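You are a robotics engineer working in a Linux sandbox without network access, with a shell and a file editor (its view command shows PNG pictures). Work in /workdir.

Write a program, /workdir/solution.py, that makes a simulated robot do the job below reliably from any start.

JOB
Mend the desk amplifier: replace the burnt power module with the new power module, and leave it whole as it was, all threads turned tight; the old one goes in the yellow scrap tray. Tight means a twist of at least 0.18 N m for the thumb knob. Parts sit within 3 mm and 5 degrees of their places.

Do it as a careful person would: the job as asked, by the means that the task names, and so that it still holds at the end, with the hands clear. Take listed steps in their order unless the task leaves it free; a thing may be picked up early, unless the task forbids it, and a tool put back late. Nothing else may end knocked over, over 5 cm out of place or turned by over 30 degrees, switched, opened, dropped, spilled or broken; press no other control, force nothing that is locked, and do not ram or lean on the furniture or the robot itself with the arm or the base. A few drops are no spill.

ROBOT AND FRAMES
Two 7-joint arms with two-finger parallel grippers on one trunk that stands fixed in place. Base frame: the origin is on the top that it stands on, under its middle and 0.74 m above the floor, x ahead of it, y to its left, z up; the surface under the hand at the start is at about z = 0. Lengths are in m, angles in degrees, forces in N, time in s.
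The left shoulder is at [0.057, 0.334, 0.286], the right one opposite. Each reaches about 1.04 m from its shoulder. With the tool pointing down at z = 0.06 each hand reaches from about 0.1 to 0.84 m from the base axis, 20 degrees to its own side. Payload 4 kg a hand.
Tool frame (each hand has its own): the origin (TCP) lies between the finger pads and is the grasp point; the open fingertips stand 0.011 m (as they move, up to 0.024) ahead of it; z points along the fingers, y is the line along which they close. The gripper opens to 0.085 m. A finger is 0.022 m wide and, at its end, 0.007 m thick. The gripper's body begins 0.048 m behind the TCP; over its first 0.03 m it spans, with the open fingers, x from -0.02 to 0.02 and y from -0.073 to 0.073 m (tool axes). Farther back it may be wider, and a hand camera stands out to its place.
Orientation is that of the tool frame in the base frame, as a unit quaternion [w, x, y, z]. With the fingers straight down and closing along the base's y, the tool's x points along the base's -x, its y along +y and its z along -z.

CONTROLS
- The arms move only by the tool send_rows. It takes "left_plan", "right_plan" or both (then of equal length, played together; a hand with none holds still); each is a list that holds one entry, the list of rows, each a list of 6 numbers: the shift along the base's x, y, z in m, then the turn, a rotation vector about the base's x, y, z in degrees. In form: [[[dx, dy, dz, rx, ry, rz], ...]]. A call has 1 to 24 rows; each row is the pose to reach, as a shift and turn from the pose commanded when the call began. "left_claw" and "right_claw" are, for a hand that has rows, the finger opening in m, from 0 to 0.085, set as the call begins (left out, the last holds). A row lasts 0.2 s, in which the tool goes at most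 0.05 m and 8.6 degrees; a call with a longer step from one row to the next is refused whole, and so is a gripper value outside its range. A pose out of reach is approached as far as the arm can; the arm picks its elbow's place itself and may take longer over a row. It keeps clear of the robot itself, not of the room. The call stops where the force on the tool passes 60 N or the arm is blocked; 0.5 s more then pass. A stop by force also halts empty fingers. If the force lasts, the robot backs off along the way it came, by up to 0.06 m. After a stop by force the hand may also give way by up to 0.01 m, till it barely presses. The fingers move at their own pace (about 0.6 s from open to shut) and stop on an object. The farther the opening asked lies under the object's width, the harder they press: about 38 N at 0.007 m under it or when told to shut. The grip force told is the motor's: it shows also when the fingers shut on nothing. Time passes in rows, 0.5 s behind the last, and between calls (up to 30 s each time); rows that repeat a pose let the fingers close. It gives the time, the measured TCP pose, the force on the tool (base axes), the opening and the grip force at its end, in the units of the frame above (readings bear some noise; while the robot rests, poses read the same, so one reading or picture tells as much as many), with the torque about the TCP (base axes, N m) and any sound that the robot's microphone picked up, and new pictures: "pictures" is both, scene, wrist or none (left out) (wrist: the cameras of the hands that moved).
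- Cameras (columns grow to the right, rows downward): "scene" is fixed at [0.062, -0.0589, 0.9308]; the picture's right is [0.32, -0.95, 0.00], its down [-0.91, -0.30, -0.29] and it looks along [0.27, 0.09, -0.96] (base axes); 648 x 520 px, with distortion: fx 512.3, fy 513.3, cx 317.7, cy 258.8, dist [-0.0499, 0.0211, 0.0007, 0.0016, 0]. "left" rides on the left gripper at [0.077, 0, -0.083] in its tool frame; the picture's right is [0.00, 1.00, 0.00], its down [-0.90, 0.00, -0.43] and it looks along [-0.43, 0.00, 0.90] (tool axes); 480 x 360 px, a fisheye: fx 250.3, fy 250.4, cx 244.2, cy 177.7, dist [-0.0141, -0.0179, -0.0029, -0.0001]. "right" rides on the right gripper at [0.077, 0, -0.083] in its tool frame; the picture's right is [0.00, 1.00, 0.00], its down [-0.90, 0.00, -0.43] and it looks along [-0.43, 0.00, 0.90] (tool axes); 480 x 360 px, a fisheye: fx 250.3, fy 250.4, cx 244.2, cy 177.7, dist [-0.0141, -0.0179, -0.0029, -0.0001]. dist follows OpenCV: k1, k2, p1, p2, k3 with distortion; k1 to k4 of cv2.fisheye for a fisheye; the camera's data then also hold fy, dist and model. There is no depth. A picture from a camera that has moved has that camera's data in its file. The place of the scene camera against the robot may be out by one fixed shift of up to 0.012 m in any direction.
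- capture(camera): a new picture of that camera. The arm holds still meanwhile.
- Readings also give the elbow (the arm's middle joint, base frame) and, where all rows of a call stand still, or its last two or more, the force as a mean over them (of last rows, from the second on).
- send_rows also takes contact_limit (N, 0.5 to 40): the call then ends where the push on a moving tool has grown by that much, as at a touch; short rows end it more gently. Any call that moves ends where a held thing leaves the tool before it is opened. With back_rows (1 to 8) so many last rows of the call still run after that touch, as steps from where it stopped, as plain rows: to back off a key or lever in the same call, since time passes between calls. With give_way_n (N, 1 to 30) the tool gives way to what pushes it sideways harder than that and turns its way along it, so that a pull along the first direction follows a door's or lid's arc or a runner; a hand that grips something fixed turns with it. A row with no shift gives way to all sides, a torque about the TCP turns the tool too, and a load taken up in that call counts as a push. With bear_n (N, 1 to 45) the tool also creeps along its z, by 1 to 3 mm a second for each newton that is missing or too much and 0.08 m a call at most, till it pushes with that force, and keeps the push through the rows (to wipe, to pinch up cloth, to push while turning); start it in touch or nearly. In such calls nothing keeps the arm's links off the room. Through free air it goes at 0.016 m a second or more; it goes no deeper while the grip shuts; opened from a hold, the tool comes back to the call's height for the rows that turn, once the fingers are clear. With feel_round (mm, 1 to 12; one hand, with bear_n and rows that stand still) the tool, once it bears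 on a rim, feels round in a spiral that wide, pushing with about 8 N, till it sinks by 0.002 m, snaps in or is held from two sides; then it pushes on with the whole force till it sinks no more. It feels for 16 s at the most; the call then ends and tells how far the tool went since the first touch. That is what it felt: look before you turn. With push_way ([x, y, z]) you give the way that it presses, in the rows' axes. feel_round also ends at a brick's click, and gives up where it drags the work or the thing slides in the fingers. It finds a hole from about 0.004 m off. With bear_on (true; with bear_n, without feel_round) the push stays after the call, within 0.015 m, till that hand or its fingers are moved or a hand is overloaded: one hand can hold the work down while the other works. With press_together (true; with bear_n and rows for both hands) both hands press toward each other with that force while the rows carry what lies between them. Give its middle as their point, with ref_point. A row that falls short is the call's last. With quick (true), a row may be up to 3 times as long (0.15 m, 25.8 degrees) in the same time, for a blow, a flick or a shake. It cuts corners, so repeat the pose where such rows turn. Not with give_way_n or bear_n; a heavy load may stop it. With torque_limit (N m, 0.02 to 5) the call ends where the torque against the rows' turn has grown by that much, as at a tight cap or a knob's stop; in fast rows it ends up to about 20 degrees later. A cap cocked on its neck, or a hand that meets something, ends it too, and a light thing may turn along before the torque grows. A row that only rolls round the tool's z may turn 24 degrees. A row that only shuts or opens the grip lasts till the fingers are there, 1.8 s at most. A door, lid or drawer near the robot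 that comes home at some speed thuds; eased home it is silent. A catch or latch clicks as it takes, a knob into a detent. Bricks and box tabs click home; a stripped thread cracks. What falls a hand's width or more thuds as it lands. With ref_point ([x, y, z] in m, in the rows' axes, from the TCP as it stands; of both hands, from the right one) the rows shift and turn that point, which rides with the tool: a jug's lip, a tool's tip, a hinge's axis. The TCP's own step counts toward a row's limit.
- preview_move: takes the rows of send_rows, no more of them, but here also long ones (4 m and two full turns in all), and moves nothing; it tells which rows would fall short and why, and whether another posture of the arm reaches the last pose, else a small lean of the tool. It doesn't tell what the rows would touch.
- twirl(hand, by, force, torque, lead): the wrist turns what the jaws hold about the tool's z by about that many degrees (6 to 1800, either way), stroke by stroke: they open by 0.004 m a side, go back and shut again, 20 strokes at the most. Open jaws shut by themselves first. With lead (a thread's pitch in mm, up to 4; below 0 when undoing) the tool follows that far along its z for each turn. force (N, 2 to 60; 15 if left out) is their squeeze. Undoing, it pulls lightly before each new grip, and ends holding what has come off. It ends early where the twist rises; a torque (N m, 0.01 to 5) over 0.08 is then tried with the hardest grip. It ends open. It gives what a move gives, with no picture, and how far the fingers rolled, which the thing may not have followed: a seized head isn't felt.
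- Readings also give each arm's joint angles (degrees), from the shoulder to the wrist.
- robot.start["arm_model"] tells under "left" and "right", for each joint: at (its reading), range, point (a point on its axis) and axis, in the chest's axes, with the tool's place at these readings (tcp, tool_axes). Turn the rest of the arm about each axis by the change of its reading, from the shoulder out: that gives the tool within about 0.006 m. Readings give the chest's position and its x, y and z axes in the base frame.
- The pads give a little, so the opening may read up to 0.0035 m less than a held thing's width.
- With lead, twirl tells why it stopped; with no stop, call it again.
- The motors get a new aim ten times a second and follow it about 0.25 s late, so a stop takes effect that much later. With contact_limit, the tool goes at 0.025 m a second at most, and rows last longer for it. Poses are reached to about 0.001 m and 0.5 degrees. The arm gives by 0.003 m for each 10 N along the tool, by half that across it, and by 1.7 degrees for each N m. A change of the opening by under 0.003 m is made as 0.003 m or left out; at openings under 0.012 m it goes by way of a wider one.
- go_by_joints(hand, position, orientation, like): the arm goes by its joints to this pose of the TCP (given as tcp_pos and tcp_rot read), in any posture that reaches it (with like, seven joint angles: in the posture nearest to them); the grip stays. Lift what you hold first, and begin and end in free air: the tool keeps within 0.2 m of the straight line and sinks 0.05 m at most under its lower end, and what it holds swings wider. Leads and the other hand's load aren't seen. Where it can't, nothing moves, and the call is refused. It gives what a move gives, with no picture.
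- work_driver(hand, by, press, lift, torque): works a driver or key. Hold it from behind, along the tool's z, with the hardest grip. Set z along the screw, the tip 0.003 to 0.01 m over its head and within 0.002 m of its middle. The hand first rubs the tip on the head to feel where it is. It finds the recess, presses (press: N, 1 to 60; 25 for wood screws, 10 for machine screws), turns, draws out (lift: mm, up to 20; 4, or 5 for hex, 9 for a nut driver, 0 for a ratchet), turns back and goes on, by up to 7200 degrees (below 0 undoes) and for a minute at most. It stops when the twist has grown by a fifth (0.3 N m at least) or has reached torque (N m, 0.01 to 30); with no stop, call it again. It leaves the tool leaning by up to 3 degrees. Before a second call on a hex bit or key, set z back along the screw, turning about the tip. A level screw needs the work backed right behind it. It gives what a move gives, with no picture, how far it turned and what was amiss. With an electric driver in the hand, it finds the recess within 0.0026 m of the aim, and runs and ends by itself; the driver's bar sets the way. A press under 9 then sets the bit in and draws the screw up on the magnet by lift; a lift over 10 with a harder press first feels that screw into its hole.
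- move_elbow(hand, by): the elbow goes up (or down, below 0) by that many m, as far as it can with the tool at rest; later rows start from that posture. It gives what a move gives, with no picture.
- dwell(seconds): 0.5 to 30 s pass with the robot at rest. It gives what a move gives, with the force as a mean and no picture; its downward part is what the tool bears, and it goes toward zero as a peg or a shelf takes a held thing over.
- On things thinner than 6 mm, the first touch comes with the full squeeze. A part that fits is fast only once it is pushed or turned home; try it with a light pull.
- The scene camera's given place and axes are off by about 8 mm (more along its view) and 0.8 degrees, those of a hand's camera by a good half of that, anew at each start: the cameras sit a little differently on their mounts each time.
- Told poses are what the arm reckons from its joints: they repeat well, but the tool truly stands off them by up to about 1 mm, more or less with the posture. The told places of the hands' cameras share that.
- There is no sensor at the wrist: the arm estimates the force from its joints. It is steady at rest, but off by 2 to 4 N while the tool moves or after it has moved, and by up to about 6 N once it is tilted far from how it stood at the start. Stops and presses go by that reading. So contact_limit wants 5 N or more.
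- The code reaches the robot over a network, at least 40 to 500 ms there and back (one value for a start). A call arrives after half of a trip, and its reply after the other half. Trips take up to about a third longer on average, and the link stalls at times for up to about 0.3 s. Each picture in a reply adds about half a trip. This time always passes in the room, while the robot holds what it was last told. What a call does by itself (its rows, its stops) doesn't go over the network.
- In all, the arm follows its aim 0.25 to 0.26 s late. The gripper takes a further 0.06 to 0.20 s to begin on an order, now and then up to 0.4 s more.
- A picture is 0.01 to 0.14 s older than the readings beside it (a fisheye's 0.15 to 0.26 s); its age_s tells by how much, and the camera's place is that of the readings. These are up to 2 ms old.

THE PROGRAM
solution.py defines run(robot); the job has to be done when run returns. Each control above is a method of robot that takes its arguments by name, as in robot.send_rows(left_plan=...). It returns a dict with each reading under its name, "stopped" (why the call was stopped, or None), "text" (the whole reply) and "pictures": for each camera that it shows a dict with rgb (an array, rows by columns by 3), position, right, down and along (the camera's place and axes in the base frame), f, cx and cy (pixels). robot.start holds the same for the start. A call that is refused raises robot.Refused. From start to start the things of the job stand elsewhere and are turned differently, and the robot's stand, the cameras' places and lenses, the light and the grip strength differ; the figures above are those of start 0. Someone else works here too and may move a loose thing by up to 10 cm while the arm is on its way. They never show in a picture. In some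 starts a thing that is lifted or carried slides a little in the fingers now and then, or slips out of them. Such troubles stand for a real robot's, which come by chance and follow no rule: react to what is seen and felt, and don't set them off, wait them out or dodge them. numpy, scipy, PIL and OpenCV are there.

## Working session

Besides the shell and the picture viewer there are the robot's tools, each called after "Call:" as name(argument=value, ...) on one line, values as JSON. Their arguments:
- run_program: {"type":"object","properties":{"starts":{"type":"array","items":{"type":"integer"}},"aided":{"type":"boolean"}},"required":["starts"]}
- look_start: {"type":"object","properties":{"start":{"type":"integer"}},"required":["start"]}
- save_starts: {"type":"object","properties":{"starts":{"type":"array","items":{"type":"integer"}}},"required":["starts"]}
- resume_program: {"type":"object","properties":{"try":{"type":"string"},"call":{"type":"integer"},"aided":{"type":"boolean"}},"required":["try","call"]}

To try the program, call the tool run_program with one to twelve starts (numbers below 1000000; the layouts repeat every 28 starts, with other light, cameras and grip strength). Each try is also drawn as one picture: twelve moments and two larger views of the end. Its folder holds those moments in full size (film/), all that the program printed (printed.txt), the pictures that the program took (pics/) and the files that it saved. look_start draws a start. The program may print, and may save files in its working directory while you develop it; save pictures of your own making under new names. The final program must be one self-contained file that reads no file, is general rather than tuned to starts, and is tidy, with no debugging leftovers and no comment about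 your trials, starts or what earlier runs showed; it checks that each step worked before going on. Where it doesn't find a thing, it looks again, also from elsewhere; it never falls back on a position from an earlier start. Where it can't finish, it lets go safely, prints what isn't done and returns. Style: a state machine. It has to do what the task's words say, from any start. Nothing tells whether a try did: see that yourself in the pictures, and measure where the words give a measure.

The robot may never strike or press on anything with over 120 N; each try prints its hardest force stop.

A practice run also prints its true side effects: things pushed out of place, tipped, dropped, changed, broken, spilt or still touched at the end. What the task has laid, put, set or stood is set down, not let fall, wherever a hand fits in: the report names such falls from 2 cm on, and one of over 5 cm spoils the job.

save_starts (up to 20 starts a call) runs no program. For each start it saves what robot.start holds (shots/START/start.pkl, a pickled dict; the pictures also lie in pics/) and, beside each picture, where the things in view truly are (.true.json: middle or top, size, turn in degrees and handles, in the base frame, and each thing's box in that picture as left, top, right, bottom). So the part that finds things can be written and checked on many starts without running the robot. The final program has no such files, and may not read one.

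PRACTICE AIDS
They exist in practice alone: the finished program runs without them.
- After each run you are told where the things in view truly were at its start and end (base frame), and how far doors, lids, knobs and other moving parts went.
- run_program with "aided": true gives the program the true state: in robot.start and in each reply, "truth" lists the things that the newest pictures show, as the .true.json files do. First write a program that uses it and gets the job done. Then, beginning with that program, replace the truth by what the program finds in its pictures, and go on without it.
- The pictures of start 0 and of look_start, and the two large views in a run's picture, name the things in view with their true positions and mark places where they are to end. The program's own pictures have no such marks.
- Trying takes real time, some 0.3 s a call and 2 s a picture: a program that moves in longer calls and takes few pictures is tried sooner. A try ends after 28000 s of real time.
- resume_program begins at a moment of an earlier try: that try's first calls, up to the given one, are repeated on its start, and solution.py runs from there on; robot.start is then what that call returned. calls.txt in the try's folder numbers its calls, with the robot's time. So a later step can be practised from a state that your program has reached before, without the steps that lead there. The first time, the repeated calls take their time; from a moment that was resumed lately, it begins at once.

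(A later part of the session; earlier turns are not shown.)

View /workdir/tmp/w.png

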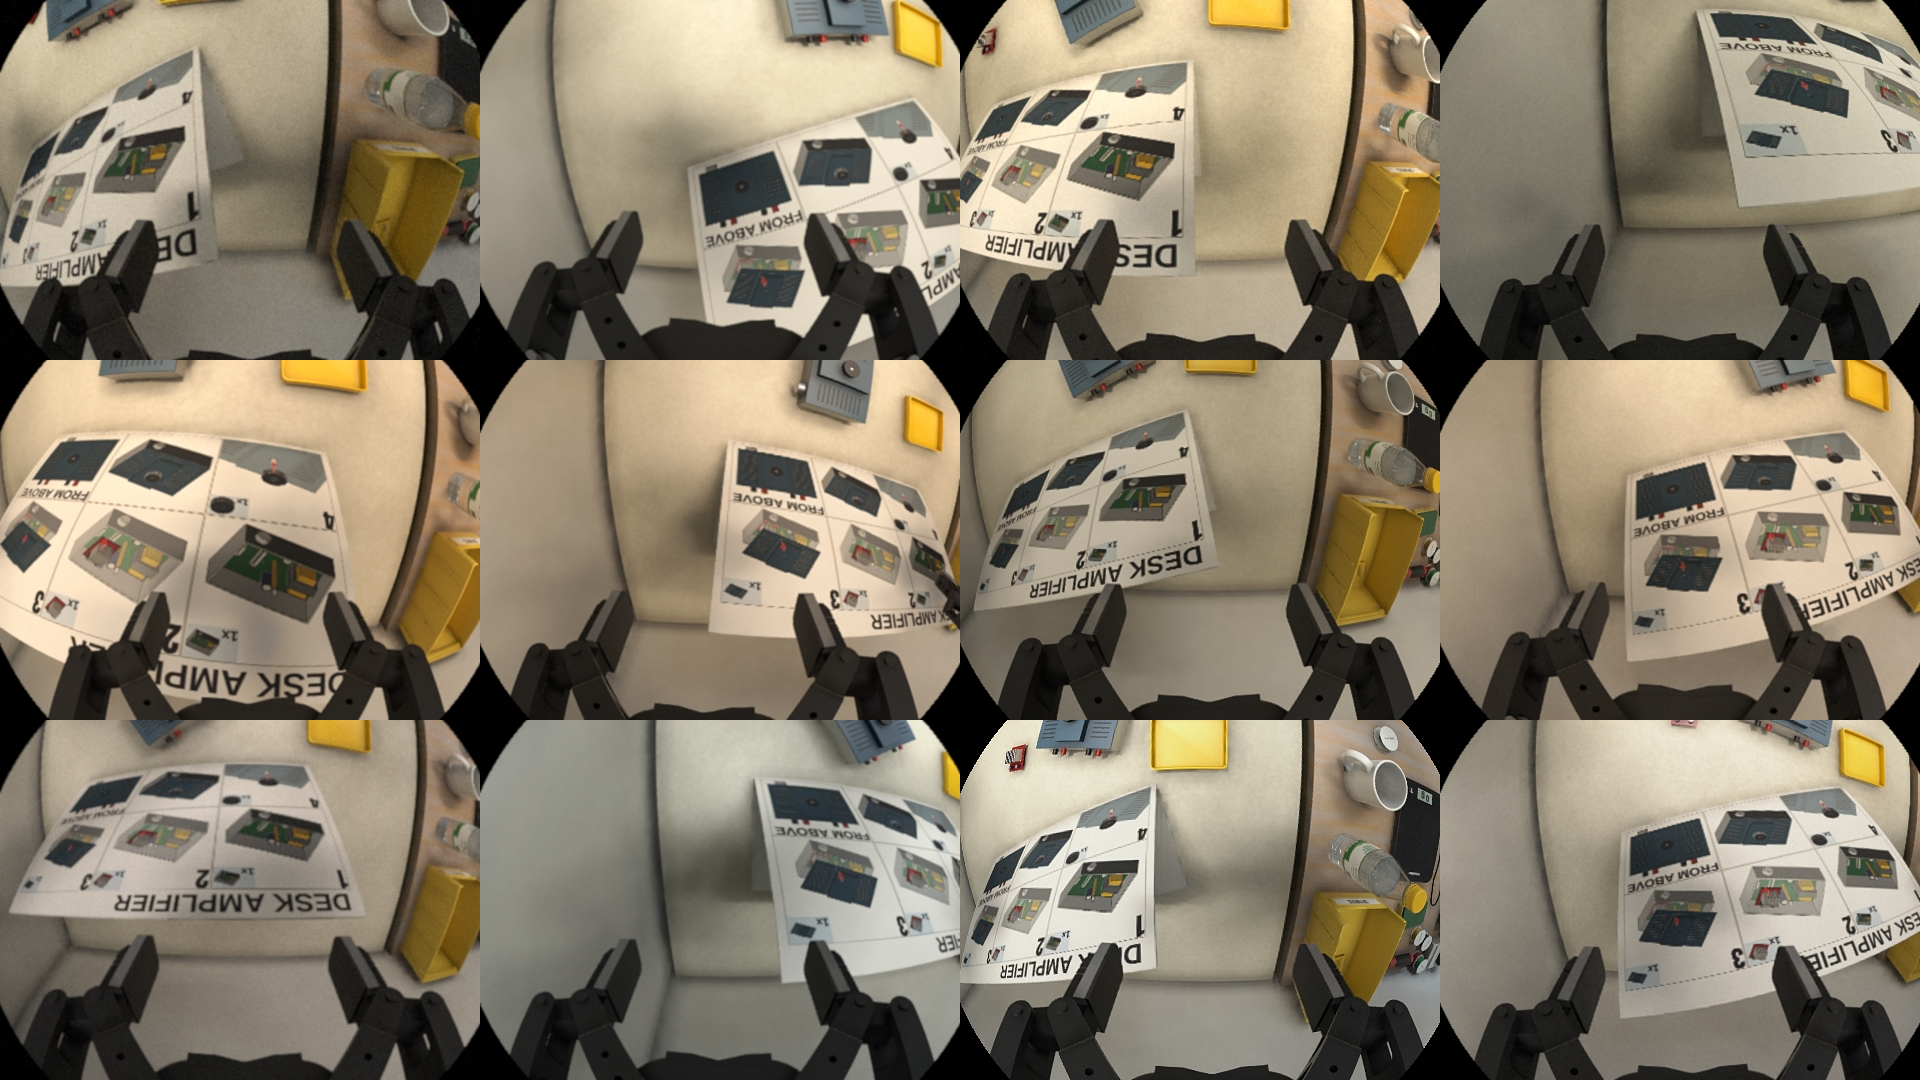

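```bash
cd /workdir; mkdir -p dev; cat > dev/lib0.py <<'E'
import numpy as np, cv2, pickle, json, math, os, time
from scipy.spatial.transform import Rotation as Rot

def q2R(q):
    return Rot.from_quat([q[1], q[2], q[3], q[0]]).as_matrix()
def R2q(R):
    x, y, z, w = Rot.from_matrix(R).as_quat()
    return [w, x, y, z]
def Rz(d):
    return Rot.from_euler('z', d, degrees=True).as_matrix()
DOWN = np.diag([-1., 1., -1.])
def down(yaw, tilt=0):
    return Rz(yaw) @ DOWN @ Rot.from_euler('y', tilt, degrees=True).as_matrix()
def yaw_of(R):
    return math.degrees(math.atan2(-R[0,1], R[1,1]))
def wrap(a):
    return (a + 180) % 360 - 180

class Bot:
    def __init__(s, robot):
        s.r = robot; s.last = robot.start; s.n = 0; s.log = []
    def note(s, rep, tag=''):
        s.last = rep
        s.log.append((tag, {k: v for k, v in rep.items()}))
        return rep
    def pose(s, h):
        return np.array(s.last[h + '_tcp_pos']), q2R(s.last[h + '_tcp_rot'])
    def show(s, h, tag=''):
        l = s.last
        print(tag, h, 't=%.1f' % l['clock'], 'pos', l[h+'_tcp_pos'], 'yaw %.1f' % yaw_of(s.pose(h)[1]), 'F', l[h+'_force'], 'T', l[h+'_ft_torque'], 'w', l[h+'_gripper_width'], l[h+'_gripper_force'], 'q', l[h+'_joint angles'], 'stop', l['stopped'])
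    def extra(s):
        keys = ('clock', 'left_', 'right_', 'chest')
        print('   >>', ' | '.join(x for x in s.last['text'].split('\n') if not x.startswith(keys)))
    def move(s, h, p, R=None, step=0.04, turn=8.0, spin=None, hold=0, **kw):
        p0, R0 = s.pose(h)
        p = p0 if p is None else np.array(p, float)
        if R is None: R = R0
        rv = Rot.from_matrix(R @ R0.T).as_rotvec(degrees=True)
        if spin is not None:
            rv = np.array([0, 0, spin], float)
        n = max(1, int(math.ceil(max(np.linalg.norm(p - p0) / step, np.linalg.norm(rv) / turn))))
        if n + hold > 24:
            f = 0.5
            s.move(h, p0 + f * (p - p0), Rot.from_rotvec(f * rv, degrees=True).as_matrix() @ R0, step, turn, **{k: v for k, v in kw.items() if k != 'pictures'})
            return s.move(h, p, R, step, turn, None, hold, **kw)
        rows = [[*((p - p0) * k / n), *(rv * k / n)] for k in range(1, n + 1)]
        rows += [rows[-1]] * hold
        rows = [[float(x) for x in r] for r in rows]
        if 'claw' in kw: kw[h + '_claw'] = kw.pop('claw')
        return s.note(s.r.send_rows(**{h + '_plan': [rows]}, **kw), 'move')
    def claw(s, h, w, n=4):
        return s.note(s.r.send_rows(**{h + '_plan': [[[0]*6]*n], h + '_claw': w}), 'claw')
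    def snap(s, cam, tag=''):
        rep = s.r.capture(camera=cam)
        keep = dict(s.last); keep.update(rep)
        s.note(keep, 'snap:' + cam + ':' + tag)
        return rep
    def save(s, name='log.pkl'):
        pickle.dump(s.log, open(name, 'wb'))
def thing(rep, name):
    tr = rep['truth']
    if isinstance(tr, dict): tr = tr.get('things', tr)
    for t in tr:
        if t['name'] == name: return t
E
cat > dev/e1.py <<'E'
def run(robot):
    b = Bot(robot)
    print(os.getcwd(), os.listdir('.'))
    print([m for m in dir(robot) if not m.startswith('_')])
    print(str(robot.start['truth'])[:300])
    k = np.array(thing(robot.start, 'thumb knob')['centre']); yaw = thing(robot.start, 'amplifier case')['yaw']
    h = 'right'
    try:
        b.move(h, [0.3, -0.1, 0.3], down(0)); b.show(h)
        b.move(h, [k[0]+0.0, k[1], 0.22], down(0)); b.show(h)
        r = b.snap(h); print(r.keys()); b.extra()
        b.move(h, [k[0], k[1], 0.13], down(12)); b.show(h); b.snap(h)
        b.move(h, [k[0], k[1], 0.105], down(12), claw=0.05); b.show(h); b.snap(h)
        b.move(h, [k[0], k[1], 0.092], down(12), step=0.01); b.show(h); b.snap(h)
        b.claw(h, 0.02); b.show(h); b.extra(); b.snap(h); b.snap('scene')
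        b.note(robot.twirl(hand=h, by=-720, force=25, lead=-1.0)); b.show(h); b.extra()
        b.snap(h)
    finally:
        b.save()
E
cat dev/lib0.py dev/e1.py > solution.py
```

```text
(no output)
```

Call:
run_program(starts=[0], aided=true)

```text
start 0: the program ran to its end; ended at 80 s after 14 calls; force stops 0; side effects: none; picture: runs/004_start0/film.png
truly, at the start (base frame, m): amplifier case middle [0.247, 0.004, 0.04], turned -78.0 degrees; amplifier lid middle [0.247, 0.004, 0.055], turned -78.0 degrees; new power module middle [0.21, -0.174, 0.018], turned -38.0 degrees; thumb knob middle [0.247, 0.004, 0.075], turned -78.0 degrees; scrap tray top [0.25, 0.195, 0.004], turned -90.0 degrees; lid middle [0.42, 0.47, 0.23], turned -70.0 degrees; leaflet middle [0.534, 0.03, 0.133], turned -70.0 degrees; water bottle middle [0.42, 0.47, 0.127], turned -70.0 degrees; parts bin middle [0.62, 0.5, 0.083], turned -90.0 degrees; yellow scrap tray middle [0.25, 0.195, 0.012], turned -90.0 degrees; mug middle [0.28, 0.48, 0.068], turned -120.0 degrees; yellow mini breadboard middle [0.685, 0.53, 0.028], turned -78.0 degrees
truly, at the end (base frame, m): amplifier case middle [0.247, 0.004, 0.04], turned -78.0 degrees; amplifier lid middle [0.247, 0.004, 0.055], turned -78.0 degrees; new power module middle [0.21, -0.174, 0.018], turned -38.0 degrees; thumb knob middle [0.247, 0.004, 0.077], turned -79.0 degrees; scrap tray top [0.25, 0.195, 0.004], turned -90.0 degrees; yellow scrap tray middle [0.25, 0.195, 0.012], turned -90.0 degrees; lid middle [0.42, 0.47, 0.23], turned -70.0 degrees; leaflet middle [0.534, 0.03, 0.133], turned -70.0 degrees; water bottle middle [0.42, 0.47, 0.127], turned -70.0 degrees; parts bin middle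 [0.62, 0.5, 0.083], turned -90.0 degrees; mug middle [0.28, 0.48, 0.068], turned -120.0 degrees; yellow mini breadboard middle [0.685, 0.53, 0.028], turned -78.0 degrees
/workdir/runs/004_start0 ['.link', 'solution.py', 'printed.txt', 'pics']
['Refused', 'start']
[{'name': 'amplifier case', 'centre': [0.247, 0.004, 0.04], 'size': [0.15, 0.133, 0.08], 'yaw': -78.0, 'tilt': 0, 'foot_top_z': [0.0, 0.08]}, {'name': 'amplifier lid', 'centre': [0.247, 0.004, 0.055], 'size': [0.15, 0.11, 0.026], 'yaw': -78.0, 'tilt': 0, 'foot_top_z': [0.042, 0.068]}, {'name': 'new 
 right t=2.1 pos [0.3009, -0.1, 0.2997] yaw 0.1 F [1.9, -0.8, -0.1] T [0.18, 0.33, 0.03] w 0.0853 0.2 q [5.4, 7.5, -42.6, 102.1, 5.3, 72.5, 130.7] stop None
 right t=3.7 pos [0.2465, 0.0046, 0.2198] yaw 0.1 F [1.3, 0.1, 1.1] T [0.01, 0.17, 0.03] w 0.0853 0.1 q [28.0, 21.3, -43.8, 104.2, 16.7, 61.2, 102.2] stop None
dict_keys(['stopped', 'text', 'taken', 'truth', 'pictures'])
   >> taken
 right t=5.0 pos [0.2475, 0.0037, 0.1309] yaw 11.6 F [2.1, 0.7, 1.3] T [-0.11, 0.26, 0.04] w 0.0853 0.1 q [30.7, 30.3, -41.5, 112.4, 26.9, 47.3, 104.6] stop None
 right t=6.4 pos [0.2469, 0.0035, 0.1047] yaw 12.1 F [1.7, 0.2, 1.9] T [-0.02, 0.26, 0.04] w 0.0503 0.0 q [32.6, 32.9, -39.3, 114.3, 29.9, 43.2, 102.2] stop None
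 right t=7.5 pos [0.2466, 0.0044, 0.0921] yaw 12.1 F [0.7, -0.1, 0.8] T [0.06, 0.1, 0.08] w 0.05 0.1 q [34.1, 34.1, -37.7, 115.2, 31.8, 41.0, 100.3] stop None
 right t=9.4 pos [0.2468, 0.0039, 0.0924] yaw 12.1 F [1.2, -0.5, 3.4] T [-0.08, 0.28, 0.0] w 0.0279 37.1 q [34.1, 34.0, -37.7, 115.2, 31.8, 41.0, 100.4] stop None
   >> right joints allow a turn about the tool's z of: [360.0, -110.0]
 right t=80.0 pos [0.2469, 0.0036, 0.095] yaw 12.1 F [2.1, 0.8, 0.7] T [-0.24, 0.38, 0.01] w 0.0415 0.2 q [27.1, 37.2, -48.0, 115.4, 39.7, 44.3, 92.9] stop None
   >> fingers rolled: -720.0 | strokes: 6
```

```bash
cd /workdir; ls runs/004_start0 runs/004_start0/pics runs/004_start0/film; cat runs/004_start0/calls.txt; cat > dev/mont.py <<'E'
import sys, cv2, numpy as np
# usage: mont.py out cols scale files...
out, cols, sc = sys.argv[1], int(sys.argv[2]), float(sys.argv[3])
ims=[]
for f in sys.argv[4:]:
    im=cv2.imread(f); im=cv2.resize(im,None,fx=sc,fy=sc,interpolation=cv2.INTER_CUBIC if sc>1 else cv2.INTER_AREA)
    cv2.putText(im,f.split('/')[-1][:-4],(4,14),0,0.5,(0,0,255),1); ims.append(im)
H=max(i.shape[0] for i in ims); W=max(i.shape[1] for i in ims)
ims=[cv2.copyMakeBorder(i,0,H-i.shape[0],0,W-i.shape[1],0) for i in ims]
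while len(ims)%cols: ims.append(np.zeros_like(ims[0]))
cv2.imwrite(out,np.vstack([np.hstack(ims[i:i+cols]) for i in range(0,len(ims),cols)]))
E
python3 dev/mont.py tmp/m.png 3 1.3 $(ls runs/004_start0/pics/*right.png | tail -6)
```

```text
runs/004_start0:
calls.txt
film
film.png
log.pkl
pics
printed.txt
solution.py

runs/004_start0/film:
00_0s.png
01_0s.png
02_5s.png
03_5s.png
04_5s.png
05_10s.png
06_10s.png
07_80s.png
08_80s.png
09_80s.png
10_80s.png
11_80s.png

runs/004_start0/pics:
000_left.json
000_left.png
000_right.json
000_right.png
000_scene.json
000_scene.png
003_right.json
003_right.png
006_right.json
006_right.png
008_right.json
008_right.png
010_right.json
010_right.png
012_right.json
012_right.png
013_scene.json
013_scene.png
016_right.json
016_right.png
1 2.1 s send_rows
2 3.7 s send_rows
3 3.7 s capture
4 5.0 s send_rows
5 5.1 s capture
6 6.4 s send_rows
7 6.5 s capture
8 7.5 s send_rows
9 7.6 s capture
10 9.4 s send_rows
11 9.5 s capture
12 9.6 s capture
13 80.0 s twirl
14 80.1 s capture
```

View /workdir/tmp/m.png

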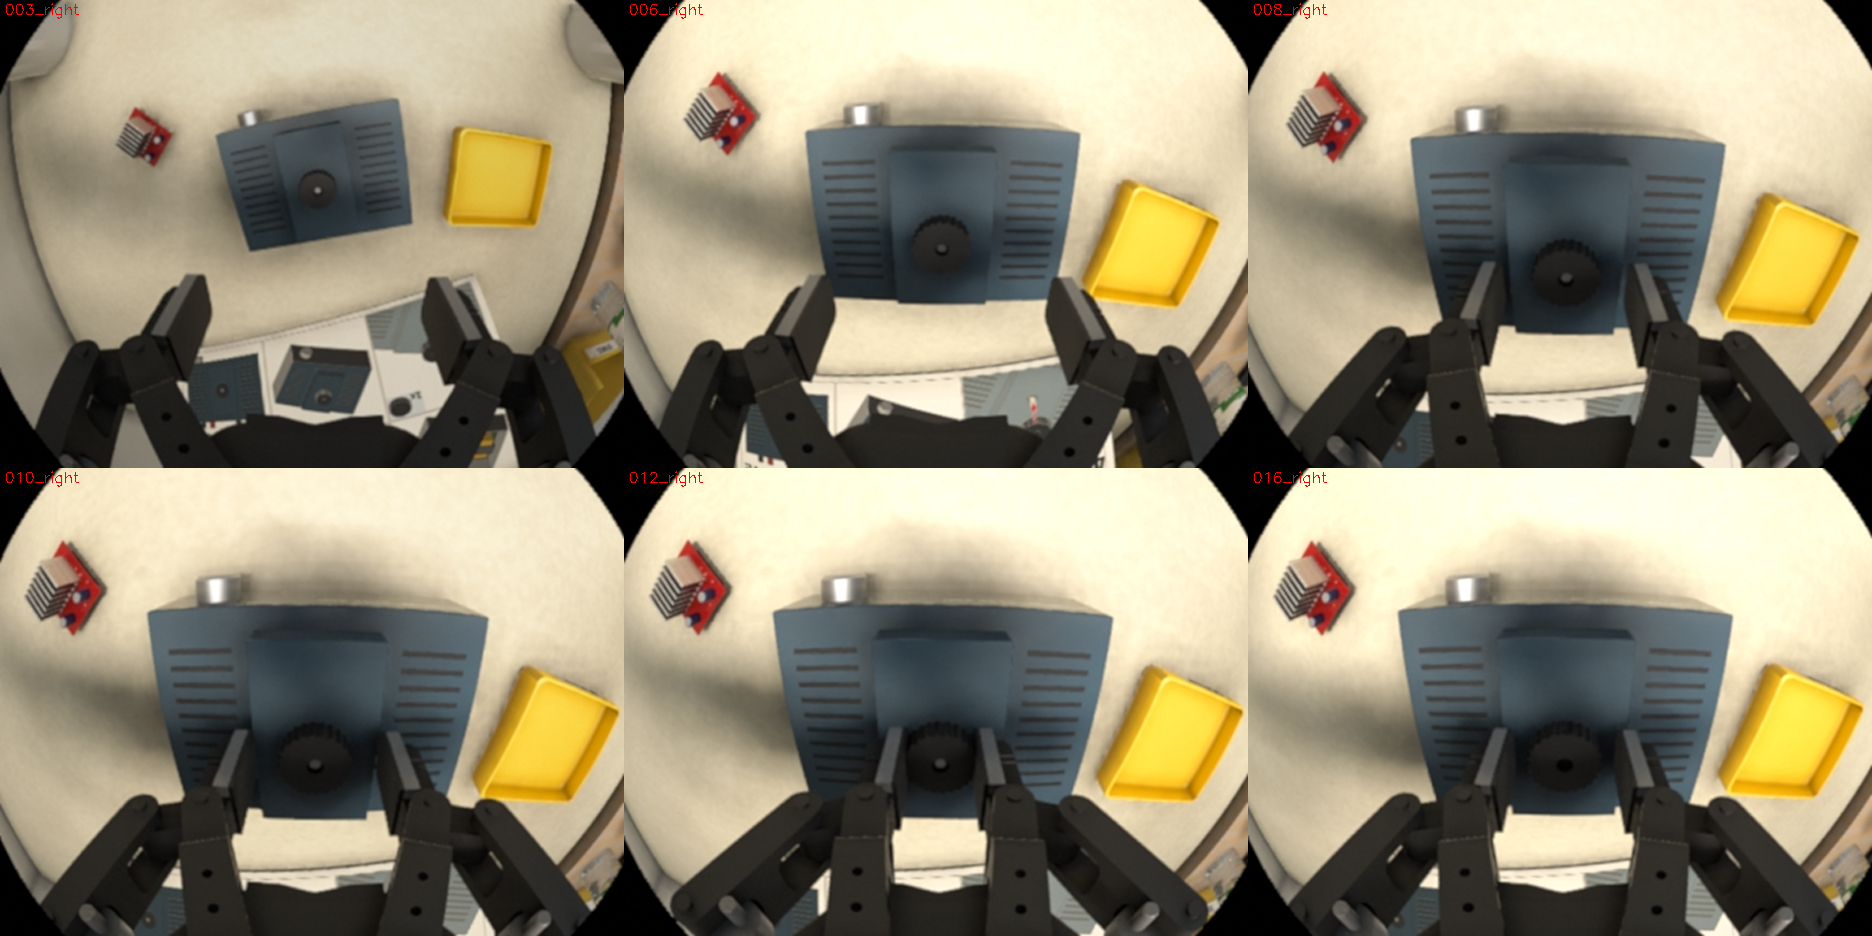

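```bash
cd /workdir; cat > dev/e1.py <<'E'
def run(robot):
    b = Bot(robot)
    h = 'right'
    print(robot.start.keys())
    try:
        if 'right_tcp_pos' not in robot.start:
            b.note(robot.dwell(seconds=0.5))
        for i in range(3):
            b.note(robot.twirl(hand=h, by=-1800, force=25, lead=-1.0)); b.show(h); b.extra()
            b.snap(h); print(thing(b.last,'thumb knob'))
            if b.last[h+'_gripper_force']>3: break
        p,R=b.pose(h)
        b.move(h, p+[0,0,0.015], R, step=0.005); b.show(h); b.snap(h); print(thing(b.last,'thumb knob'))
        b.move(h, p+[0,0,0.05], R); b.show(h); b.snap(h)
        b.move(h, [0.33,-0.2,0.13], down(0)); b.show(h); b.snap(h)
        b.move(h, [0.33,-0.2,0.04], down(0)); b.show(h); b.snap(h); print(thing(b.last,'thumb knob'))
        b.move(h, [0.33,-0.2,0.01], down(0), step=0.004, contact_limit=6); b.show(h); b.extra(); b.snap(h); print(thing(b.last,'thumb knob'))
        b.claw(h,0.05); b.show(h)
        b.move(h, [0.33,-0.2,0.13], down(0)); b.show(h); b.snap(h); print(thing(b.last,'thumb knob'))
    finally:
        b.save()
E
cat dev/lib0.py dev/e1.py > solution.py
```

```text
(no output)
```

Call:
resume_program(try="runs/004_start0", call=13, aided=true)

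```text
start 0: the program ran to its end; ended at 233 s after 17 calls; force stops 0; side effects: none; picture: runs/005_start0/film.png
truly, at the start (base frame, m): amplifier case middle [0.247, 0.004, 0.04], turned -78.0 degrees; amplifier lid middle [0.247, 0.004, 0.055], turned -78.0 degrees; new power module middle [0.21, -0.174, 0.018], turned -38.0 degrees; thumb knob middle [0.247, 0.004, 0.075], turned -78.0 degrees; scrap tray top [0.25, 0.195, 0.004], turned -90.0 degrees; lid middle [0.42, 0.47, 0.23], turned -70.0 degrees; leaflet middle [0.534, 0.03, 0.133], turned -70.0 degrees; water bottle middle [0.42, 0.47, 0.127], turned -70.0 degrees; parts bin middle [0.62, 0.5, 0.083], turned -90.0 degrees; yellow scrap tray middle [0.25, 0.195, 0.012], turned -90.0 degrees; mug middle [0.28, 0.48, 0.068], turned -120.0 degrees; yellow mini breadboard middle [0.685, 0.53, 0.028], turned -78.0 degrees
truly, at the end (base frame, m): amplifier case middle [0.247, 0.003, 0.04], turned -78.0 degrees; amplifier lid middle [0.247, 0.004, 0.055], turned -78.0 degrees; new power module middle [0.21, -0.174, 0.018], turned -38.0 degrees; thumb knob middle [0.33, -0.2, 0.007], turned -93.0 degrees; scrap tray top [0.25, 0.195, 0.004], turned -90.0 degrees; lid middle [0.42, 0.47, 0.23], turned -70.0 degrees; water bottle middle [0.42, 0.47, 0.127], turned -70.0 degrees; leaflet middle [0.534, 0.03, 0.133], turned -70.0 degrees; parts bin middle [0.62, 0.5, 0.083], turned -90.0 degrees; yellow scrap tray middle [0.25, 0.195, 0.012], turned -90.0 degrees; mug middle [0.28, 0.48, 0.068], turned -120.0 degrees; yellow mini breadboard middle [0.685, 0.53, 0.028], turned -78.0 degrees
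 'size': [0.028, 0.028, 0.014], 'yaw': 10.0, 'tilt': 1, 'foot_top_z': [0.079, 0.094]}
 right t=222.4 pos [0.2476, 0.0033, 0.1206] yaw 102.3 F [2.3, 1.3, -0.1] T [-0.21, 0.27, -0.2] w 0.0279 37.9 q [14.3, 49.6, -75.0, 113.5, 55.1, 62.7, 168.3] stop None
{'name': 'thumb knob', 'centre': [0.248, 0.004, 0.102], 'size': [0.028, 0.028, 0.014], 'yaw': 10.0, 'tilt': 1, 'foot_top_z': [0.094, 0.109]}
 right t=223.3 pos [0.2465, 0.0031, 0.1561] yaw 102.3 F [2.3, 0.6, 0.6] T [-0.05, 0.37, -0.2] w 0.0279 38.0 q [11.9, 49.2, -81.9, 110.9, 52.8, 69.4, 169.0] stop None
 right t=227.0 pos [0.3027, -0.1429, 0.1352] yaw 26.9 F [1.3, 1.1, 0.8] T [-0.14, 0.25, -0.11] w 0.0279 37.5 q [-11.4, 31.1, -66.1, 124.8, 38.2, 48.3, 128.1] stop stopped in row 12 (right hand): the arm was blocked (upper arm on something outside); the commanded pose is now the measured one
 right t=228.5 pos [0.3293, -0.2, 0.0392] yaw -0.1 F [1.9, 0.8, 2.4] T [-0.13, 0.3, 0.01] w 0.0279 37.3 q [-3.3, 37.0, -39.4, 132.6, 54.6, 28.0, 98.8] stop None
{'name': 'thumb knob', 'centre': [0.33, -0.2, 0.021], 'size': [0.028, 0.028, 0.014], 'yaw': -93.0, 'tilt': 1, 'foot_top_z': [0.014, 0.028]}
 right t=230.3 pos [0.33, -0.2003, 0.026] yaw -0.1 F [1.8, 0.0, 2.1] T [0.04, 0.31, 0.11] w 0.0279 37.1 q [-0.8, 38.7, -36.0, 132.9, 58.2, 25.7, 95.7] stop stopped in row 6 (right hand): the force on the tool changed by as much as was asked; the commanded pose now lies on the row's line, as far along as the tool got
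   >> right joints allow a turn about the tool's z of: [360.0, -100.0] | hardest press of base, trunk or arm so far: 84 N | stops so far: 1 | stopped in row 6 (right hand): the force on the tool changed by as much as was asked; the commanded pose now lies on the row's line, as far along as the tool got
{'name': 'thumb knob', 'centre': [0.33, -0.2, 0.007], 'size': [0.028, 0.028, 0.014], 'yaw': -93.0, 'tilt': 1, 'foot_top_z': [0.0, 0.014]}
 right t=232.0 pos [0.33, -0.2002, 0.0259] yaw -0.0 F [1.6, 0.4, 1.3] T [0.03, 0.28, 0.12] w 0.0496 0.1 q [-0.7, 38.7, -36.0, 132.9, 58.2, 25.7, 95.7] stop None
 right t=233.3 pos [0.3293, -0.1977, 0.1053] yaw 0.5 F [0.8, 0.0, 1.2] T [0.07, 0.19, -0.07] w 0.0496 0.0 q [-14.3, 29.6, -54.2, 128.7, 39.5, 39.6, 112.1] stop stopped in row 3 (right hand): the arm was blocked (upper arm on something outside); the commanded pose is now the measured one
{'name': 'thumb knob', 'centre': [0.33, -0.2, 0.007], 'size': [0.028, 0.028, 0.014], 'yaw': -93.0, 'tilt': 0, 'foot_top_z': [0.0, 0.014]}
```

```bash
cd /workdir; cat runs/005_start0/printed.txt | cut -c1-330 | head -12; cat runs/005_start0/calls.txt | tail -20; python3 -c "
import pickle
L=pickle.load(open('runs/005_start0/log.pkl','rb'))
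for t,r in L: print(t, r.get('clock'), r.get('right_elbow'), r.get('right_joint angles'))
for s in range(28):
    d=pickle.load(open(f'shots/{s}/start.pkl','rb')); print(s,d['left_elbow'],d['right_elbow'])
"
```

```text
dict_keys(['stopped', 'text', 'clock', 'left_tcp_pos', 'left_tcp_rot', 'left_force', 'left_mean force', 'left_ft_torque', 'left_gripper_width', 'left_gripper_force', 'left_joint angles', 'left_elbow', 'right_tcp_pos', 'right_tcp_rot', 'right_force', 'right_mean force', 'right_ft_torque', 'right_gripper_width', 'right_gripper_for
 right t=153.0 pos [0.2469, 0.0038, 0.0975] yaw 102.5 F [1.6, 0.9, 0.7] T [-0.09, 0.17, 0.02] w 0.0415 0.1 q [16.3, 51.0, -71.6, 114.9, 57.8, 59.9, 166.5] stop None
   >> fingers rolled: -810.0 | strokes: 6
{'name': 'thumb knob', 'centre': [0.247, 0.004, 0.079], 'size': [0.028, 0.028, 0.014], 'yaw': 11.0, 'tilt': 0, 'foot_top_z': [0.072, 0.086]}
 right t=221.1 pos [0.2471, 0.0032, 0.1059] yaw 102.3 F [2.0, -0.3, 0.3] T [0.06, 0.21, -0.16] w 0.0279 37.7 q [15.3, 50.7, -73.3, 114.5, 57.1, 61.1, 166.8] stop it has come off its thread and is still held
   >> fingers rolled: -720.0 | strokes: 5 | stopped: it has come off its thread and is still held
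{'name': 'thumb knob', 'centre': [0.247, 0.004, 0.087], 'size': [0.028, 0.028, 0.014], 'yaw': 10.0, 'tilt': 1, 'foot_top_z': [0.079, 0.094]}
 right t=222.4 pos [0.2476, 0.0033, 0.1206] yaw 102.3 F [2.3, 1.3, -0.1] T [-0.21, 0.27, -0.2] w 0.0279 37.9 q [14.3, 49.6, -75.0, 113.5, 55.1, 62.7, 168.3] stop None
{'name': 'thumb knob', 'centre': [0.248, 0.004, 0.102], 'size': [0.028, 0.028, 0.014], 'yaw': 10.0, 'tilt': 1, 'foot_top_z': [0.094, 0.109]}
 right t=223.3 pos [0.2465, 0.0031, 0.1561] yaw 102.3 F [2.3, 0.6, 0.6] T [-0.05, 0.37, -0.2] w 0.0279 38.0 q [11.9, 49.2, -81.9, 110.9, 52.8, 69.4, 169.0] stop None
 right t=227.0 pos [0.3027, -0.1429, 0.1352] yaw 26.9 F [1.3, 1.1, 0.8] T [-0.14, 0.25, -0.11] w 0.0279 37.5 q [-11.4, 31.1, -66.1, 124.8, 38.2, 48.3, 128.1] stop stopped in row 12 (right hand): the arm was blocked (upper arm on something outside); the commanded pose is now the measured one
 right t=228.5 pos [0.3293, -0.2, 0.0392] yaw -0.1 F [1.9, 0.8, 2.4] T [-0.13, 0.3, 0.01] w 0.0279 37.3 q [-3.3, 37.0, -39.4, 132.6, 54.6, 28.0, 98.8] stop None
11 9.5 s capture
12 9.6 s capture
13 80.0 s twirl
14 153.0 s twirl
15 153.1 s capture
16 221.1 s twirl
17 221.2 s capture
18 222.4 s send_rows
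19 222.5 s capture
20 223.3 s send_rows
21 223.4 s capture
22 227.0 s send_rows
23 227.1 s capture
24 228.5 s send_rows
25 228.6 s capture
26 230.3 s send_rows
27 230.4 s capture
28 232.0 s send_rows
29 233.3 s send_rows
30 233.4 s capture
 153.0 [0.373, -0.249, 0.5559] [16.3, 51.0, -71.6, 114.9, 57.8, 59.9, 166.5]
snap:right: 153.0 [0.373, -0.249, 0.5559] [16.3, 51.0, -71.6, 114.9, 57.8, 59.9, 166.5]
 221.1 [0.3729, -0.255, 0.5572] [15.3, 50.7, -73.3, 114.5, 57.1, 61.1, 166.8]
snap:right: 221.1 [0.3729, -0.255, 0.5572] [15.3, 50.7, -73.3, 114.5, 57.1, 61.1, 166.8]
move 222.4 [0.369, -0.261, 0.5629] [14.3, 49.6, -75.0, 113.5, 55.1, 62.7, 168.3]
snap:right: 222.4 [0.369, -0.261, 0.5629] [14.3, 49.6, -75.0, 113.5, 55.1, 62.7, 168.3]
move 223.3 [0.3701, -0.2759, 0.565] [11.9, 49.2, -81.9, 110.9, 52.8, 69.4, 169.0]
snap:right: 223.3 [0.3701, -0.2759, 0.565] [11.9, 49.2, -81.9, 110.9, 52.8, 69.4, 169.0]
move 227.0 [0.266, -0.3809, 0.649] [-11.4, 31.1, -66.1, 124.8, 38.2, 48.3, 128.1]
snap:right: 227.0 [0.266, -0.3809, 0.649] [-11.4, 31.1, -66.1, 124.8, 38.2, 48.3, 128.1]
move 228.5 [0.3091, -0.351, 0.624] [-3.3, 37.0, -39.4, 132.6, 54.6, 28.0, 98.8]
snap:right: 228.5 [0.3091, -0.351, 0.624] [-3.3, 37.0, -39.4, 132.6, 54.6, 28.0, 98.8]
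move 230.3 [0.3199, -0.3401, 0.6171] [-0.8, 38.7, -36.0, 132.9, 58.2, 25.7, 95.7]
snap:right: 230.3 [0.3199, -0.3401, 0.6171] [-0.8, 38.7, -36.0, 132.9, 58.2, 25.7, 95.7]
claw 232.0 [0.3199, -0.3401, 0.6171] [-0.7, 38.7, -36.0, 132.9, 58.2, 25.7, 95.7]
move 233.3 [0.2549, -0.3881, 0.654] [-14.3, 29.6, -54.2, 128.7, 39.5, 39.6, 112.1]
snap:right: 233.3 [0.2549, -0.3881, 0.654] [-14.3, 29.6, -54.2, 128.7, 39.5, 39.6, 112.1]
0 [0.2429, 0.4739, 0.6362] [0.2081, -0.3362, 0.68]
1 [0.2109, 0.332, 0.679] [0.254, -0.215, 0.6409]
2 [0.2349, 0.295, 0.6671] [0.1172, -0.3558, 0.702]
3 [0.158, 0.328, 0.695] [0.185, -0.355, 0.687]
4 [0.217, 0.2279, 0.6631] [0.2359, -0.0861, 0.5801]
5 [0.1911, 0.454, 0.6661] [0.187, -0.3478, 0.687]
6 [0.202, 0.4988, 0.6441] [0.208, -0.3339, 0.6801]
7 [0.1477, 0.067, 0.6021] [0.176, -0.213, 0.673]
8 [0.1699, 0.336, 0.692] [0.2049, -0.341, 0.6811]
9 [0.1909, 0.4392, 0.671] [0.2131, -0.3199, 0.678]
10 [0.1109, 0.3361, 0.703] [0.1711, -0.3689, 0.6899]
11 [0.1881, 0.4379, 0.6722] [0.224, -0.308, 0.6729]
12 [0.2219, 0.306, 0.6729] [0.146, -0.361, 0.697]
13 [0.1991, 0.3149, 0.6831] [0.1959, -0.361, 0.6831]
14 [0.1461, 0.34, 0.6981] [0.2042, -0.3369, 0.6811]
15 [0.1778, 0.319, 0.6899] [0.163, -0.3701, 0.6919]
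16 [0.235, 0.289, 0.666] [0.191, -0.22, 0.6701]
17 [0.1981, 0.3669, 0.682] [0.1069, -0.3611, 0.703]
18 [0.1919, 0.5061, 0.6451] [0.221, -0.3291, 0.6749]
19 [0.2319, 0.3007, 0.6689] [0.141, -0.0701, 0.6071]
20 [0.1921, 0.3581, 0.6839] [0.1731, -0.5151, 0.646]
21 [0.2289, 0.2991, 0.6699] [0.184, -0.5549, 0.619]
22 [0.2309, 0.246, 0.6609] [0.212, -0.2779, 0.675]
23 [0.1941, 0.3581, 0.684] [0.1191, -0.3569, 0.7022]
24 [0.2011, 0.337, 0.6821] [0.1369, -0.3661, 0.6979]
25 [0.1289, 0.305, 0.7001] [0.196, -0.351, 0.684]
26 [0.184, 0.346, 0.6878] [0.1541, -0.3692, 0.6943]
27 [0.1959, 0.3531, 0.684] [0.1951, -0.3609, 0.6829]
```

View /workdir/runs/005_start0/film.png

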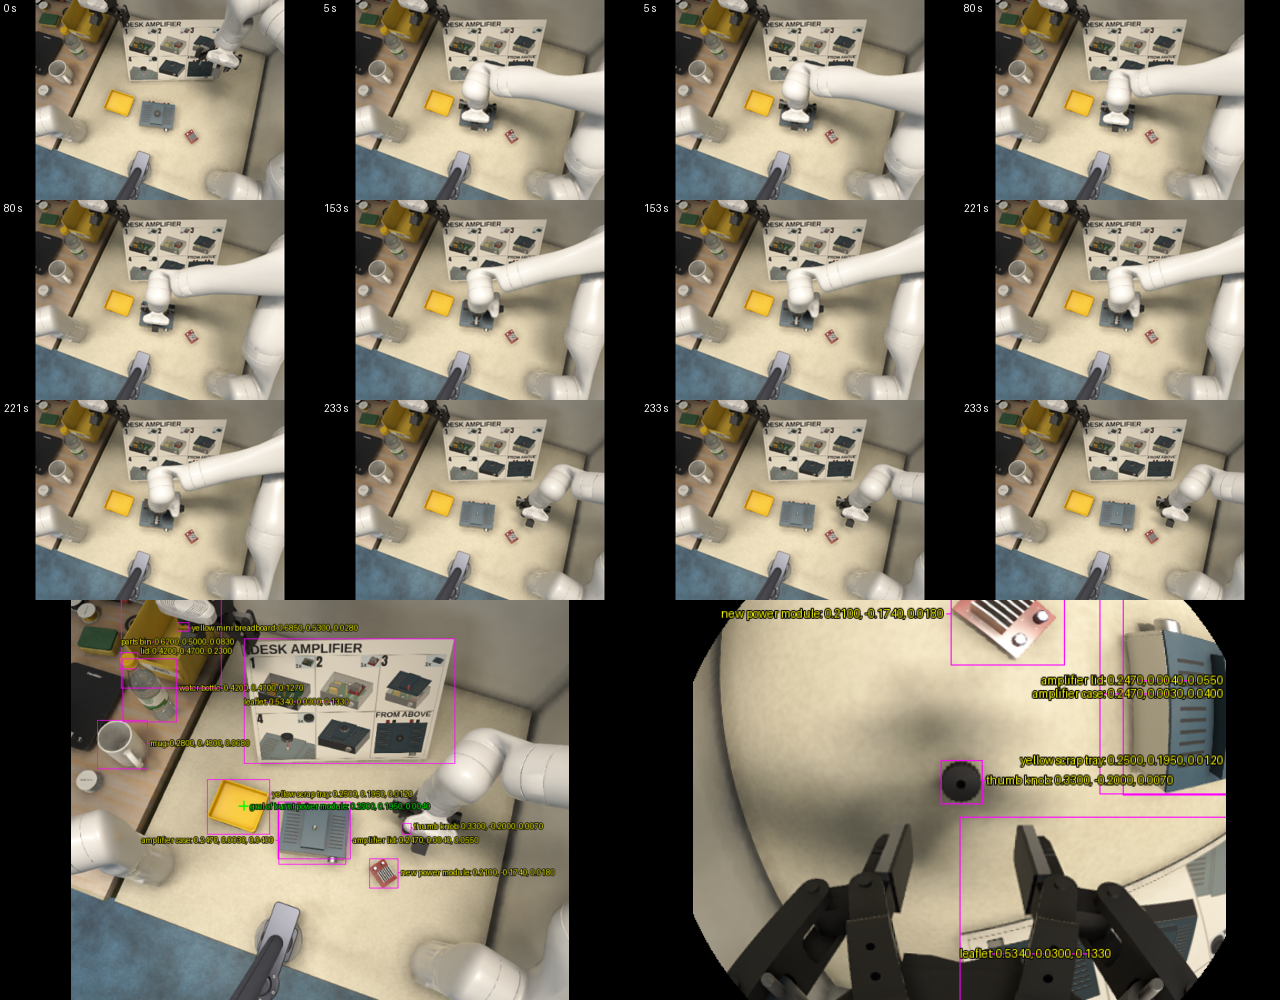

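```bash
cd /workdir; cat > dev/kin0.py <<'E'
class Kin:
    def __init__(s, start, h):
        m = start['arm_model'][h]
        c = np.array(start['chest position']); A = np.array(start['chest axes']).T
        s.q0 = np.radians(m['at']); s.lim = np.radians(m['range'])
        s.pt = np.array(m['point']) @ A.T + c
        ax = np.array(m['axis']) @ A.T; s.ax = ax / np.linalg.norm(ax, axis=1)[:, None]
        s.tcp = A @ np.array(m['tcp']) + c
        U, _, V = np.linalg.svd(A @ np.array(m['tool_axes']).T); s.R = U @ V
    def fk(s, q):
        R = np.eye(3); t = np.zeros(3); P = []; Z = []
        for i in range(7):
            P.append(R @ s.pt[i] + t); Z.append(R @ s.ax[i])
            Ri = Rot.from_rotvec(s.ax[i] * (q[i] - s.q0[i])).as_matrix()
            t = t + R @ (s.pt[i] - Ri @ s.pt[i]); R = R @ Ri
        return R @ s.tcp + t, R @ s.R, np.array(P), np.array(Z)
    def jac(s, q):
        p, R, P, Z = s.fk(q)
        return p, R, np.vstack([np.cross(Z, p - P).T, Z.T]), P
    def track(s, q, p, R, n=30):
        p0, R0 = s.fk(q)[:2]; rv = Rot.from_matrix(R @ R0.T).as_rotvec()
        for k in range(1, n + 1):
            pk = p0 + (p - p0) * k / n; Rk = Rot.from_rotvec(rv * k / n).as_matrix() @ R0
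            for it in range(2):
                a, Ra, J, _ = s.jac(q)
                e = np.r_[pk - a, Rot.from_matrix(Rk @ Ra.T).as_rotvec()]
                q = q + np.linalg.pinv(J) @ e
        return q
E
cat > tmp/a.py <<'E'
exec(open('dev/lib0.py').read()); exec(open('dev/kin0.py').read())
np.set_printoptions(precision=4,suppress=True,linewidth=200)
st=pickle.load(open('shots/0/start.pkl','rb'))
K=Kin(st,'right')
print(K.fk(np.zeros(7)))
print(Kin(st,'left').fk(np.zeros(7)))
prev=np.radians(st['right_joint angles'])
for f in ('004','005'):
  for t,r in pickle.load(open(f'runs/{f}_start0/log.pkl','rb')):
    if t.startswith('snap'): continue
    q=np.radians(r['right_joint angles']); p,R,P,Z=K.fk(q)
    pred=K.track(prev,p,R)
    print(t,p-r['right_tcp_pos'],P[3]-r['right_elbow'],np.degrees(q).round(1),np.degrees(pred).round(1)); prev=q
E
python3 tmp/a.py
```

```text
(array([ 0.0601, -0.3283,  1.3305]), array([[-1.    , -0.0001,  0.0001],
       [ 0.0001, -1.    , -0.    ],
       [ 0.0001, -0.    ,  1.    ]]), array([[ 0.06  , -0.3297,  0.1575],
       [ 0.06  , -0.3351,  0.2858],
       [ 0.06  , -0.3415,  0.4962],
       [ 0.06  , -0.3351,  0.7066],
       [ 0.06  , -0.3288,  0.915 ],
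       [ 0.0601, -0.3285,  1.021 ],
       [ 0.0601, -0.3283,  1.1884]]), array([[ 0.    ,  0.    ,  1.    ],
       [-0.0001,  1.    ,  0.    ],
       [-0.    ,  0.    , -1.    ],
       [-0.0001,  1.    ,  0.0001],
       [-0.0001,  0.0001, -1.    ],
       [ 0.0001,  1.    ,  0.0001],
       [-0.0001,  0.    , -1.    ]]))
(array([0.06  , 0.329 , 1.3305]), array([[-1.    , -0.0002,  0.0001],
       [ 0.0002, -1.    ,  0.0001],
       [ 0.0001,  0.0001,  1.    ]]), array([[0.06  , 0.3303, 0.1575],
       [0.06  , 0.3357, 0.2858],
       [0.0599, 0.3421, 0.4962],
       [0.0599, 0.3357, 0.7066],
       [0.06  , 0.3293, 0.915 ],
       [0.0599, 0.3292, 1.021 ],
       [0.0599, 0.329 , 1.1885]]), array([[ 0.    ,  0.    , -1.    ],
       [-0.0001,  1.    ,  0.    ],
       [-0.0001,  0.    ,  1.    ],
       [-0.    ,  1.    , -0.    ],
       [ 0.    , -0.    ,  1.    ],
       [ 0.0001,  1.    , -0.    ],
       [ 0.0001,  0.0001,  1.    ]]))
move [ 0.0001 -0.0002 -0.    ] [ 0.0001  0.0001 -0.0006] [  5.4   7.5 -42.6 102.1   5.3  72.5 130.7] [  5.5   7.5 -42.5 102.1   5.3  72.5 130.7]
move [-0.0008  0.0004 -0.0001] [-0.0003 -0.0001  0.0006] [ 28.   21.3 -43.8 104.2  16.7  61.2 102.2] [ 28.2  21.2 -43.4 104.2  16.5  61.2 102.4]
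move [ 0.0002 -0.     -0.0003] [-0.0003 -0.0002  0.0001] [ 30.7  30.3 -41.5 112.4  26.9  47.3 104.6] [ 30.9  30.2 -41.2 112.4  26.7  47.2 104.8]
move [-0.0005  0.0001  0.0002] [ 0.0002 -0.      0.0004] [ 32.6  32.9 -39.3 114.3  29.9  43.2 102.2] [ 32.7  32.9 -39.2 114.3  29.8  43.2 102.3]
move [-0.0002 -0.     -0.0001] [ 0.0005  0.0001 -0.0005] [ 34.1  34.1 -37.7 115.2  31.8  41.  100.3] [ 34.1  34.1 -37.6 115.2  31.7  41.  100.4]
claw [-0.0001  0.0006  0.0002] [-0.     -0.0002 -0.0001] [ 34.1  34.  -37.7 115.2  31.8  41.  100.4] [ 34.1  34.  -37.7 115.2  31.8  41.  100.4]
 [ 0.0003 -0.0003 -0.0001] [ 0.0005  0.     -0.0003] [ 27.1  37.2 -48.  115.4  39.7  44.3  92.9] [ 33.1  33.6 -38.2 115.6  31.3  40.5 100.9]
 [-0.0003  0.0001 -0.0003] [-0.      0.0007 -0.0006] [ 16.3  51.  -71.6 114.9  57.8  59.9 166.5] [ 16.8  49.7 -69.9 114.9  56.5  58.4 167.7]
 [0.0002 0.0007 0.0002] [ 0.0001  0.0006 -0.0002] [ 15.3  50.7 -73.3 114.5  57.1  61.1 166.8] [ 15.5  50.2 -72.7 114.5  56.7  60.6 167.2]
move [ 0.0003  0.0005 -0.0003] [ 0.0002 -0.0003  0.0003] [ 14.3  49.6 -75.  113.5  55.1  62.7 168.3] [ 14.3  49.6 -75.  113.5  55.1  62.7 168.3]
move [ 0.0006 -0.      0.0001] [-0.0002  0.0004  0.0005] [ 11.9  49.2 -81.9 110.9  52.8  69.4 169. ] [ 12.3  46.8 -79.1 110.9  50.6  66.9 171.3]
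move [-0.0003  0.0003 -0.0002] [0.0004 0.0002 0.0001] [-11.4  31.1 -66.1 124.8  38.2  48.3 128.1] [-13.5  34.4 -71.1 124.8  42.3  51.2 123.4]
move [ 0.0001 -0.      0.0004] [0.0001 0.0001 0.0003] [ -3.3  37.  -39.4 132.6  54.6  28.   98.8] [ -3.2  37.  -39.3 132.6  54.5  27.9  98.9]
move [ 0.0001  0.0002 -0.0001] [ 0.0002  0.0002 -0.0006] [ -0.8  38.7 -36.  132.9  58.2  25.7  95.7] [ -0.8  38.7 -36.  132.9  58.2  25.7  95.7]
claw [-0.0001  0.0006 -0.    ] [ 0.0002  0.0006 -0.0006] [ -0.7  38.7 -36.  132.9  58.2  25.7  95.7] [ -0.7  38.7 -36.  132.9  58.2  25.7  95.7]
move [0.0004 0.0006 0.0002] [0.0002 0.0004 0.0002] [-14.3  29.6 -54.2 128.7  39.5  39.6 112.1] [-14.3  29.6 -54.2 128.7  39.5  39.6 112.1]
```

```bash
cd /workdir; cat >> dev/kin0.py <<'E'
    def ik(s, p, R, q3=0.0):
        w = p - R[:, 2] * 0.3095
        d = w - np.array([s.pt[0][0], s.pt[0][1], 0.2858])
        L = np.linalg.norm(d); a, b = 0.4208, 0.3144
        if not 0.2 < L < a + b: return None
        q4 = math.pi - math.acos((a*a + b*b - L*L) / (2*a*b))
        q2 = math.acos(d[2] / L) - math.acos((a*a + L*L - b*b) / (2*a*L))
        q = np.array([math.atan2(d[1], d[0]) * s.ax[0][2], q2, 0, q4, 0, math.pi - q2 - q4, 0])
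        R0 = s.fk(q)[1]; Z = s.fk(q)[3]
        q[6] = math.atan2(np.cross(R0[:, 0], R[:, 0]) @ Z[6], R0[:, 0] @ R[:, 0])
        for t in np.linspace(0, 1, 6):
            q[2] = math.radians(q3) * t
            for it in range(4):
                x, Ra, J, _ = s.jac(q)
                e = np.r_[p - x, Rot.from_matrix(R @ Ra.T).as_rotvec()]
                idx = [0, 1, 3, 4, 5, 6]
                q[idx] += np.linalg.solve(J[:, idx], e)
        q = (q + math.pi) % (2 * math.pi) - math.pi
        return q
def goj(b, K, h, p, R, q3=0):
    q = K[h].ik(np.array(p, float), R, q3)
    b.note(b.r.go_by_joints(hand=h, position=[float(x) for x in p], orientation=[float(x) for x in R2q(R)], like=[float(x) for x in np.degrees(q)]))
    print('   like', np.degrees(q).round(1)); b.show(h, 'goj'); b.extra()
E
cat > dev/e1.py <<'E'
def run(robot):
    b = Bot(robot)
    st = pickle.load(open('/workdir/shots/0/start.pkl','rb'))
    K = {h: Kin(st, h) for h in ('left','right')}
    try:
        b.note(robot.dwell(seconds=0.5))
        print(robot.preview_move(right_plan=[[[0,0,0.1,0,0,0],[-0.2,0,0.1,0,0,0]]]))
        b.move('right',[0.33,-0.2,0.11], down(0), step=0.005)
        goj(b,K,'right',[0.36,-0.3,0.3],down(0))
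        h='left'
        goj(b,K,h,[0.3,0.1,0.3],down(12))
        goj(b,K,h,[0.247,0.004,0.16],down(12)); b.snap(h)
        b.move(h,[0.247,0.004,0.11],down(12),claw=0.075); b.snap(h)
        b.move(h,[0.247,0.004,0.05],down(12),step=0.004,contact_limit=6); b.show(h); b.extra(); b.snap(h)
        p,R=b.pose(h)
        b.move(h,p+[0,0,0.009],R,step=0.005)
        b.claw(h,0.03); b.show(h); b.snap(h)
        p,R=b.pose(h)
        b.move(h,p+[0,0,0.01],R,step=0.003,hold=3); b.show(h); b.extra(); b.snap(h); print(thing(b.last,'amplifier lid'),thing(b.last,'amplifier case'))
        b.move(h,p+[0,0,0.06],R,step=0.01,hold=3); b.show(h); b.extra(); b.snap(h); b.snap('scene');print(thing(b.last,'amplifier lid'),thing(b.last,'amplifier case'))
        b.move(h,[0.247,0.004,0.2],down(12))
        b.move(h,[0.35,0.2,0.2],down(12)); b.show(h); b.snap('scene'); print(thing(b.last,'burnt power module'))
        h='right'
        goj(b,K,h,[0.3,-0.06,0.25],down(12))
        for p,y in (([0.26,-0.02,0.16],12),([0.27,-0.03,0.11],12),([0.25,-0.04,0.11],102)):
            b.move(h,p,down(y)); b.show(h); b.snap(h)
    finally:
        b.save()
E
cat dev/lib0.py dev/kin0.py dev/e1.py > solution.py
```

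```text
(no output)
```

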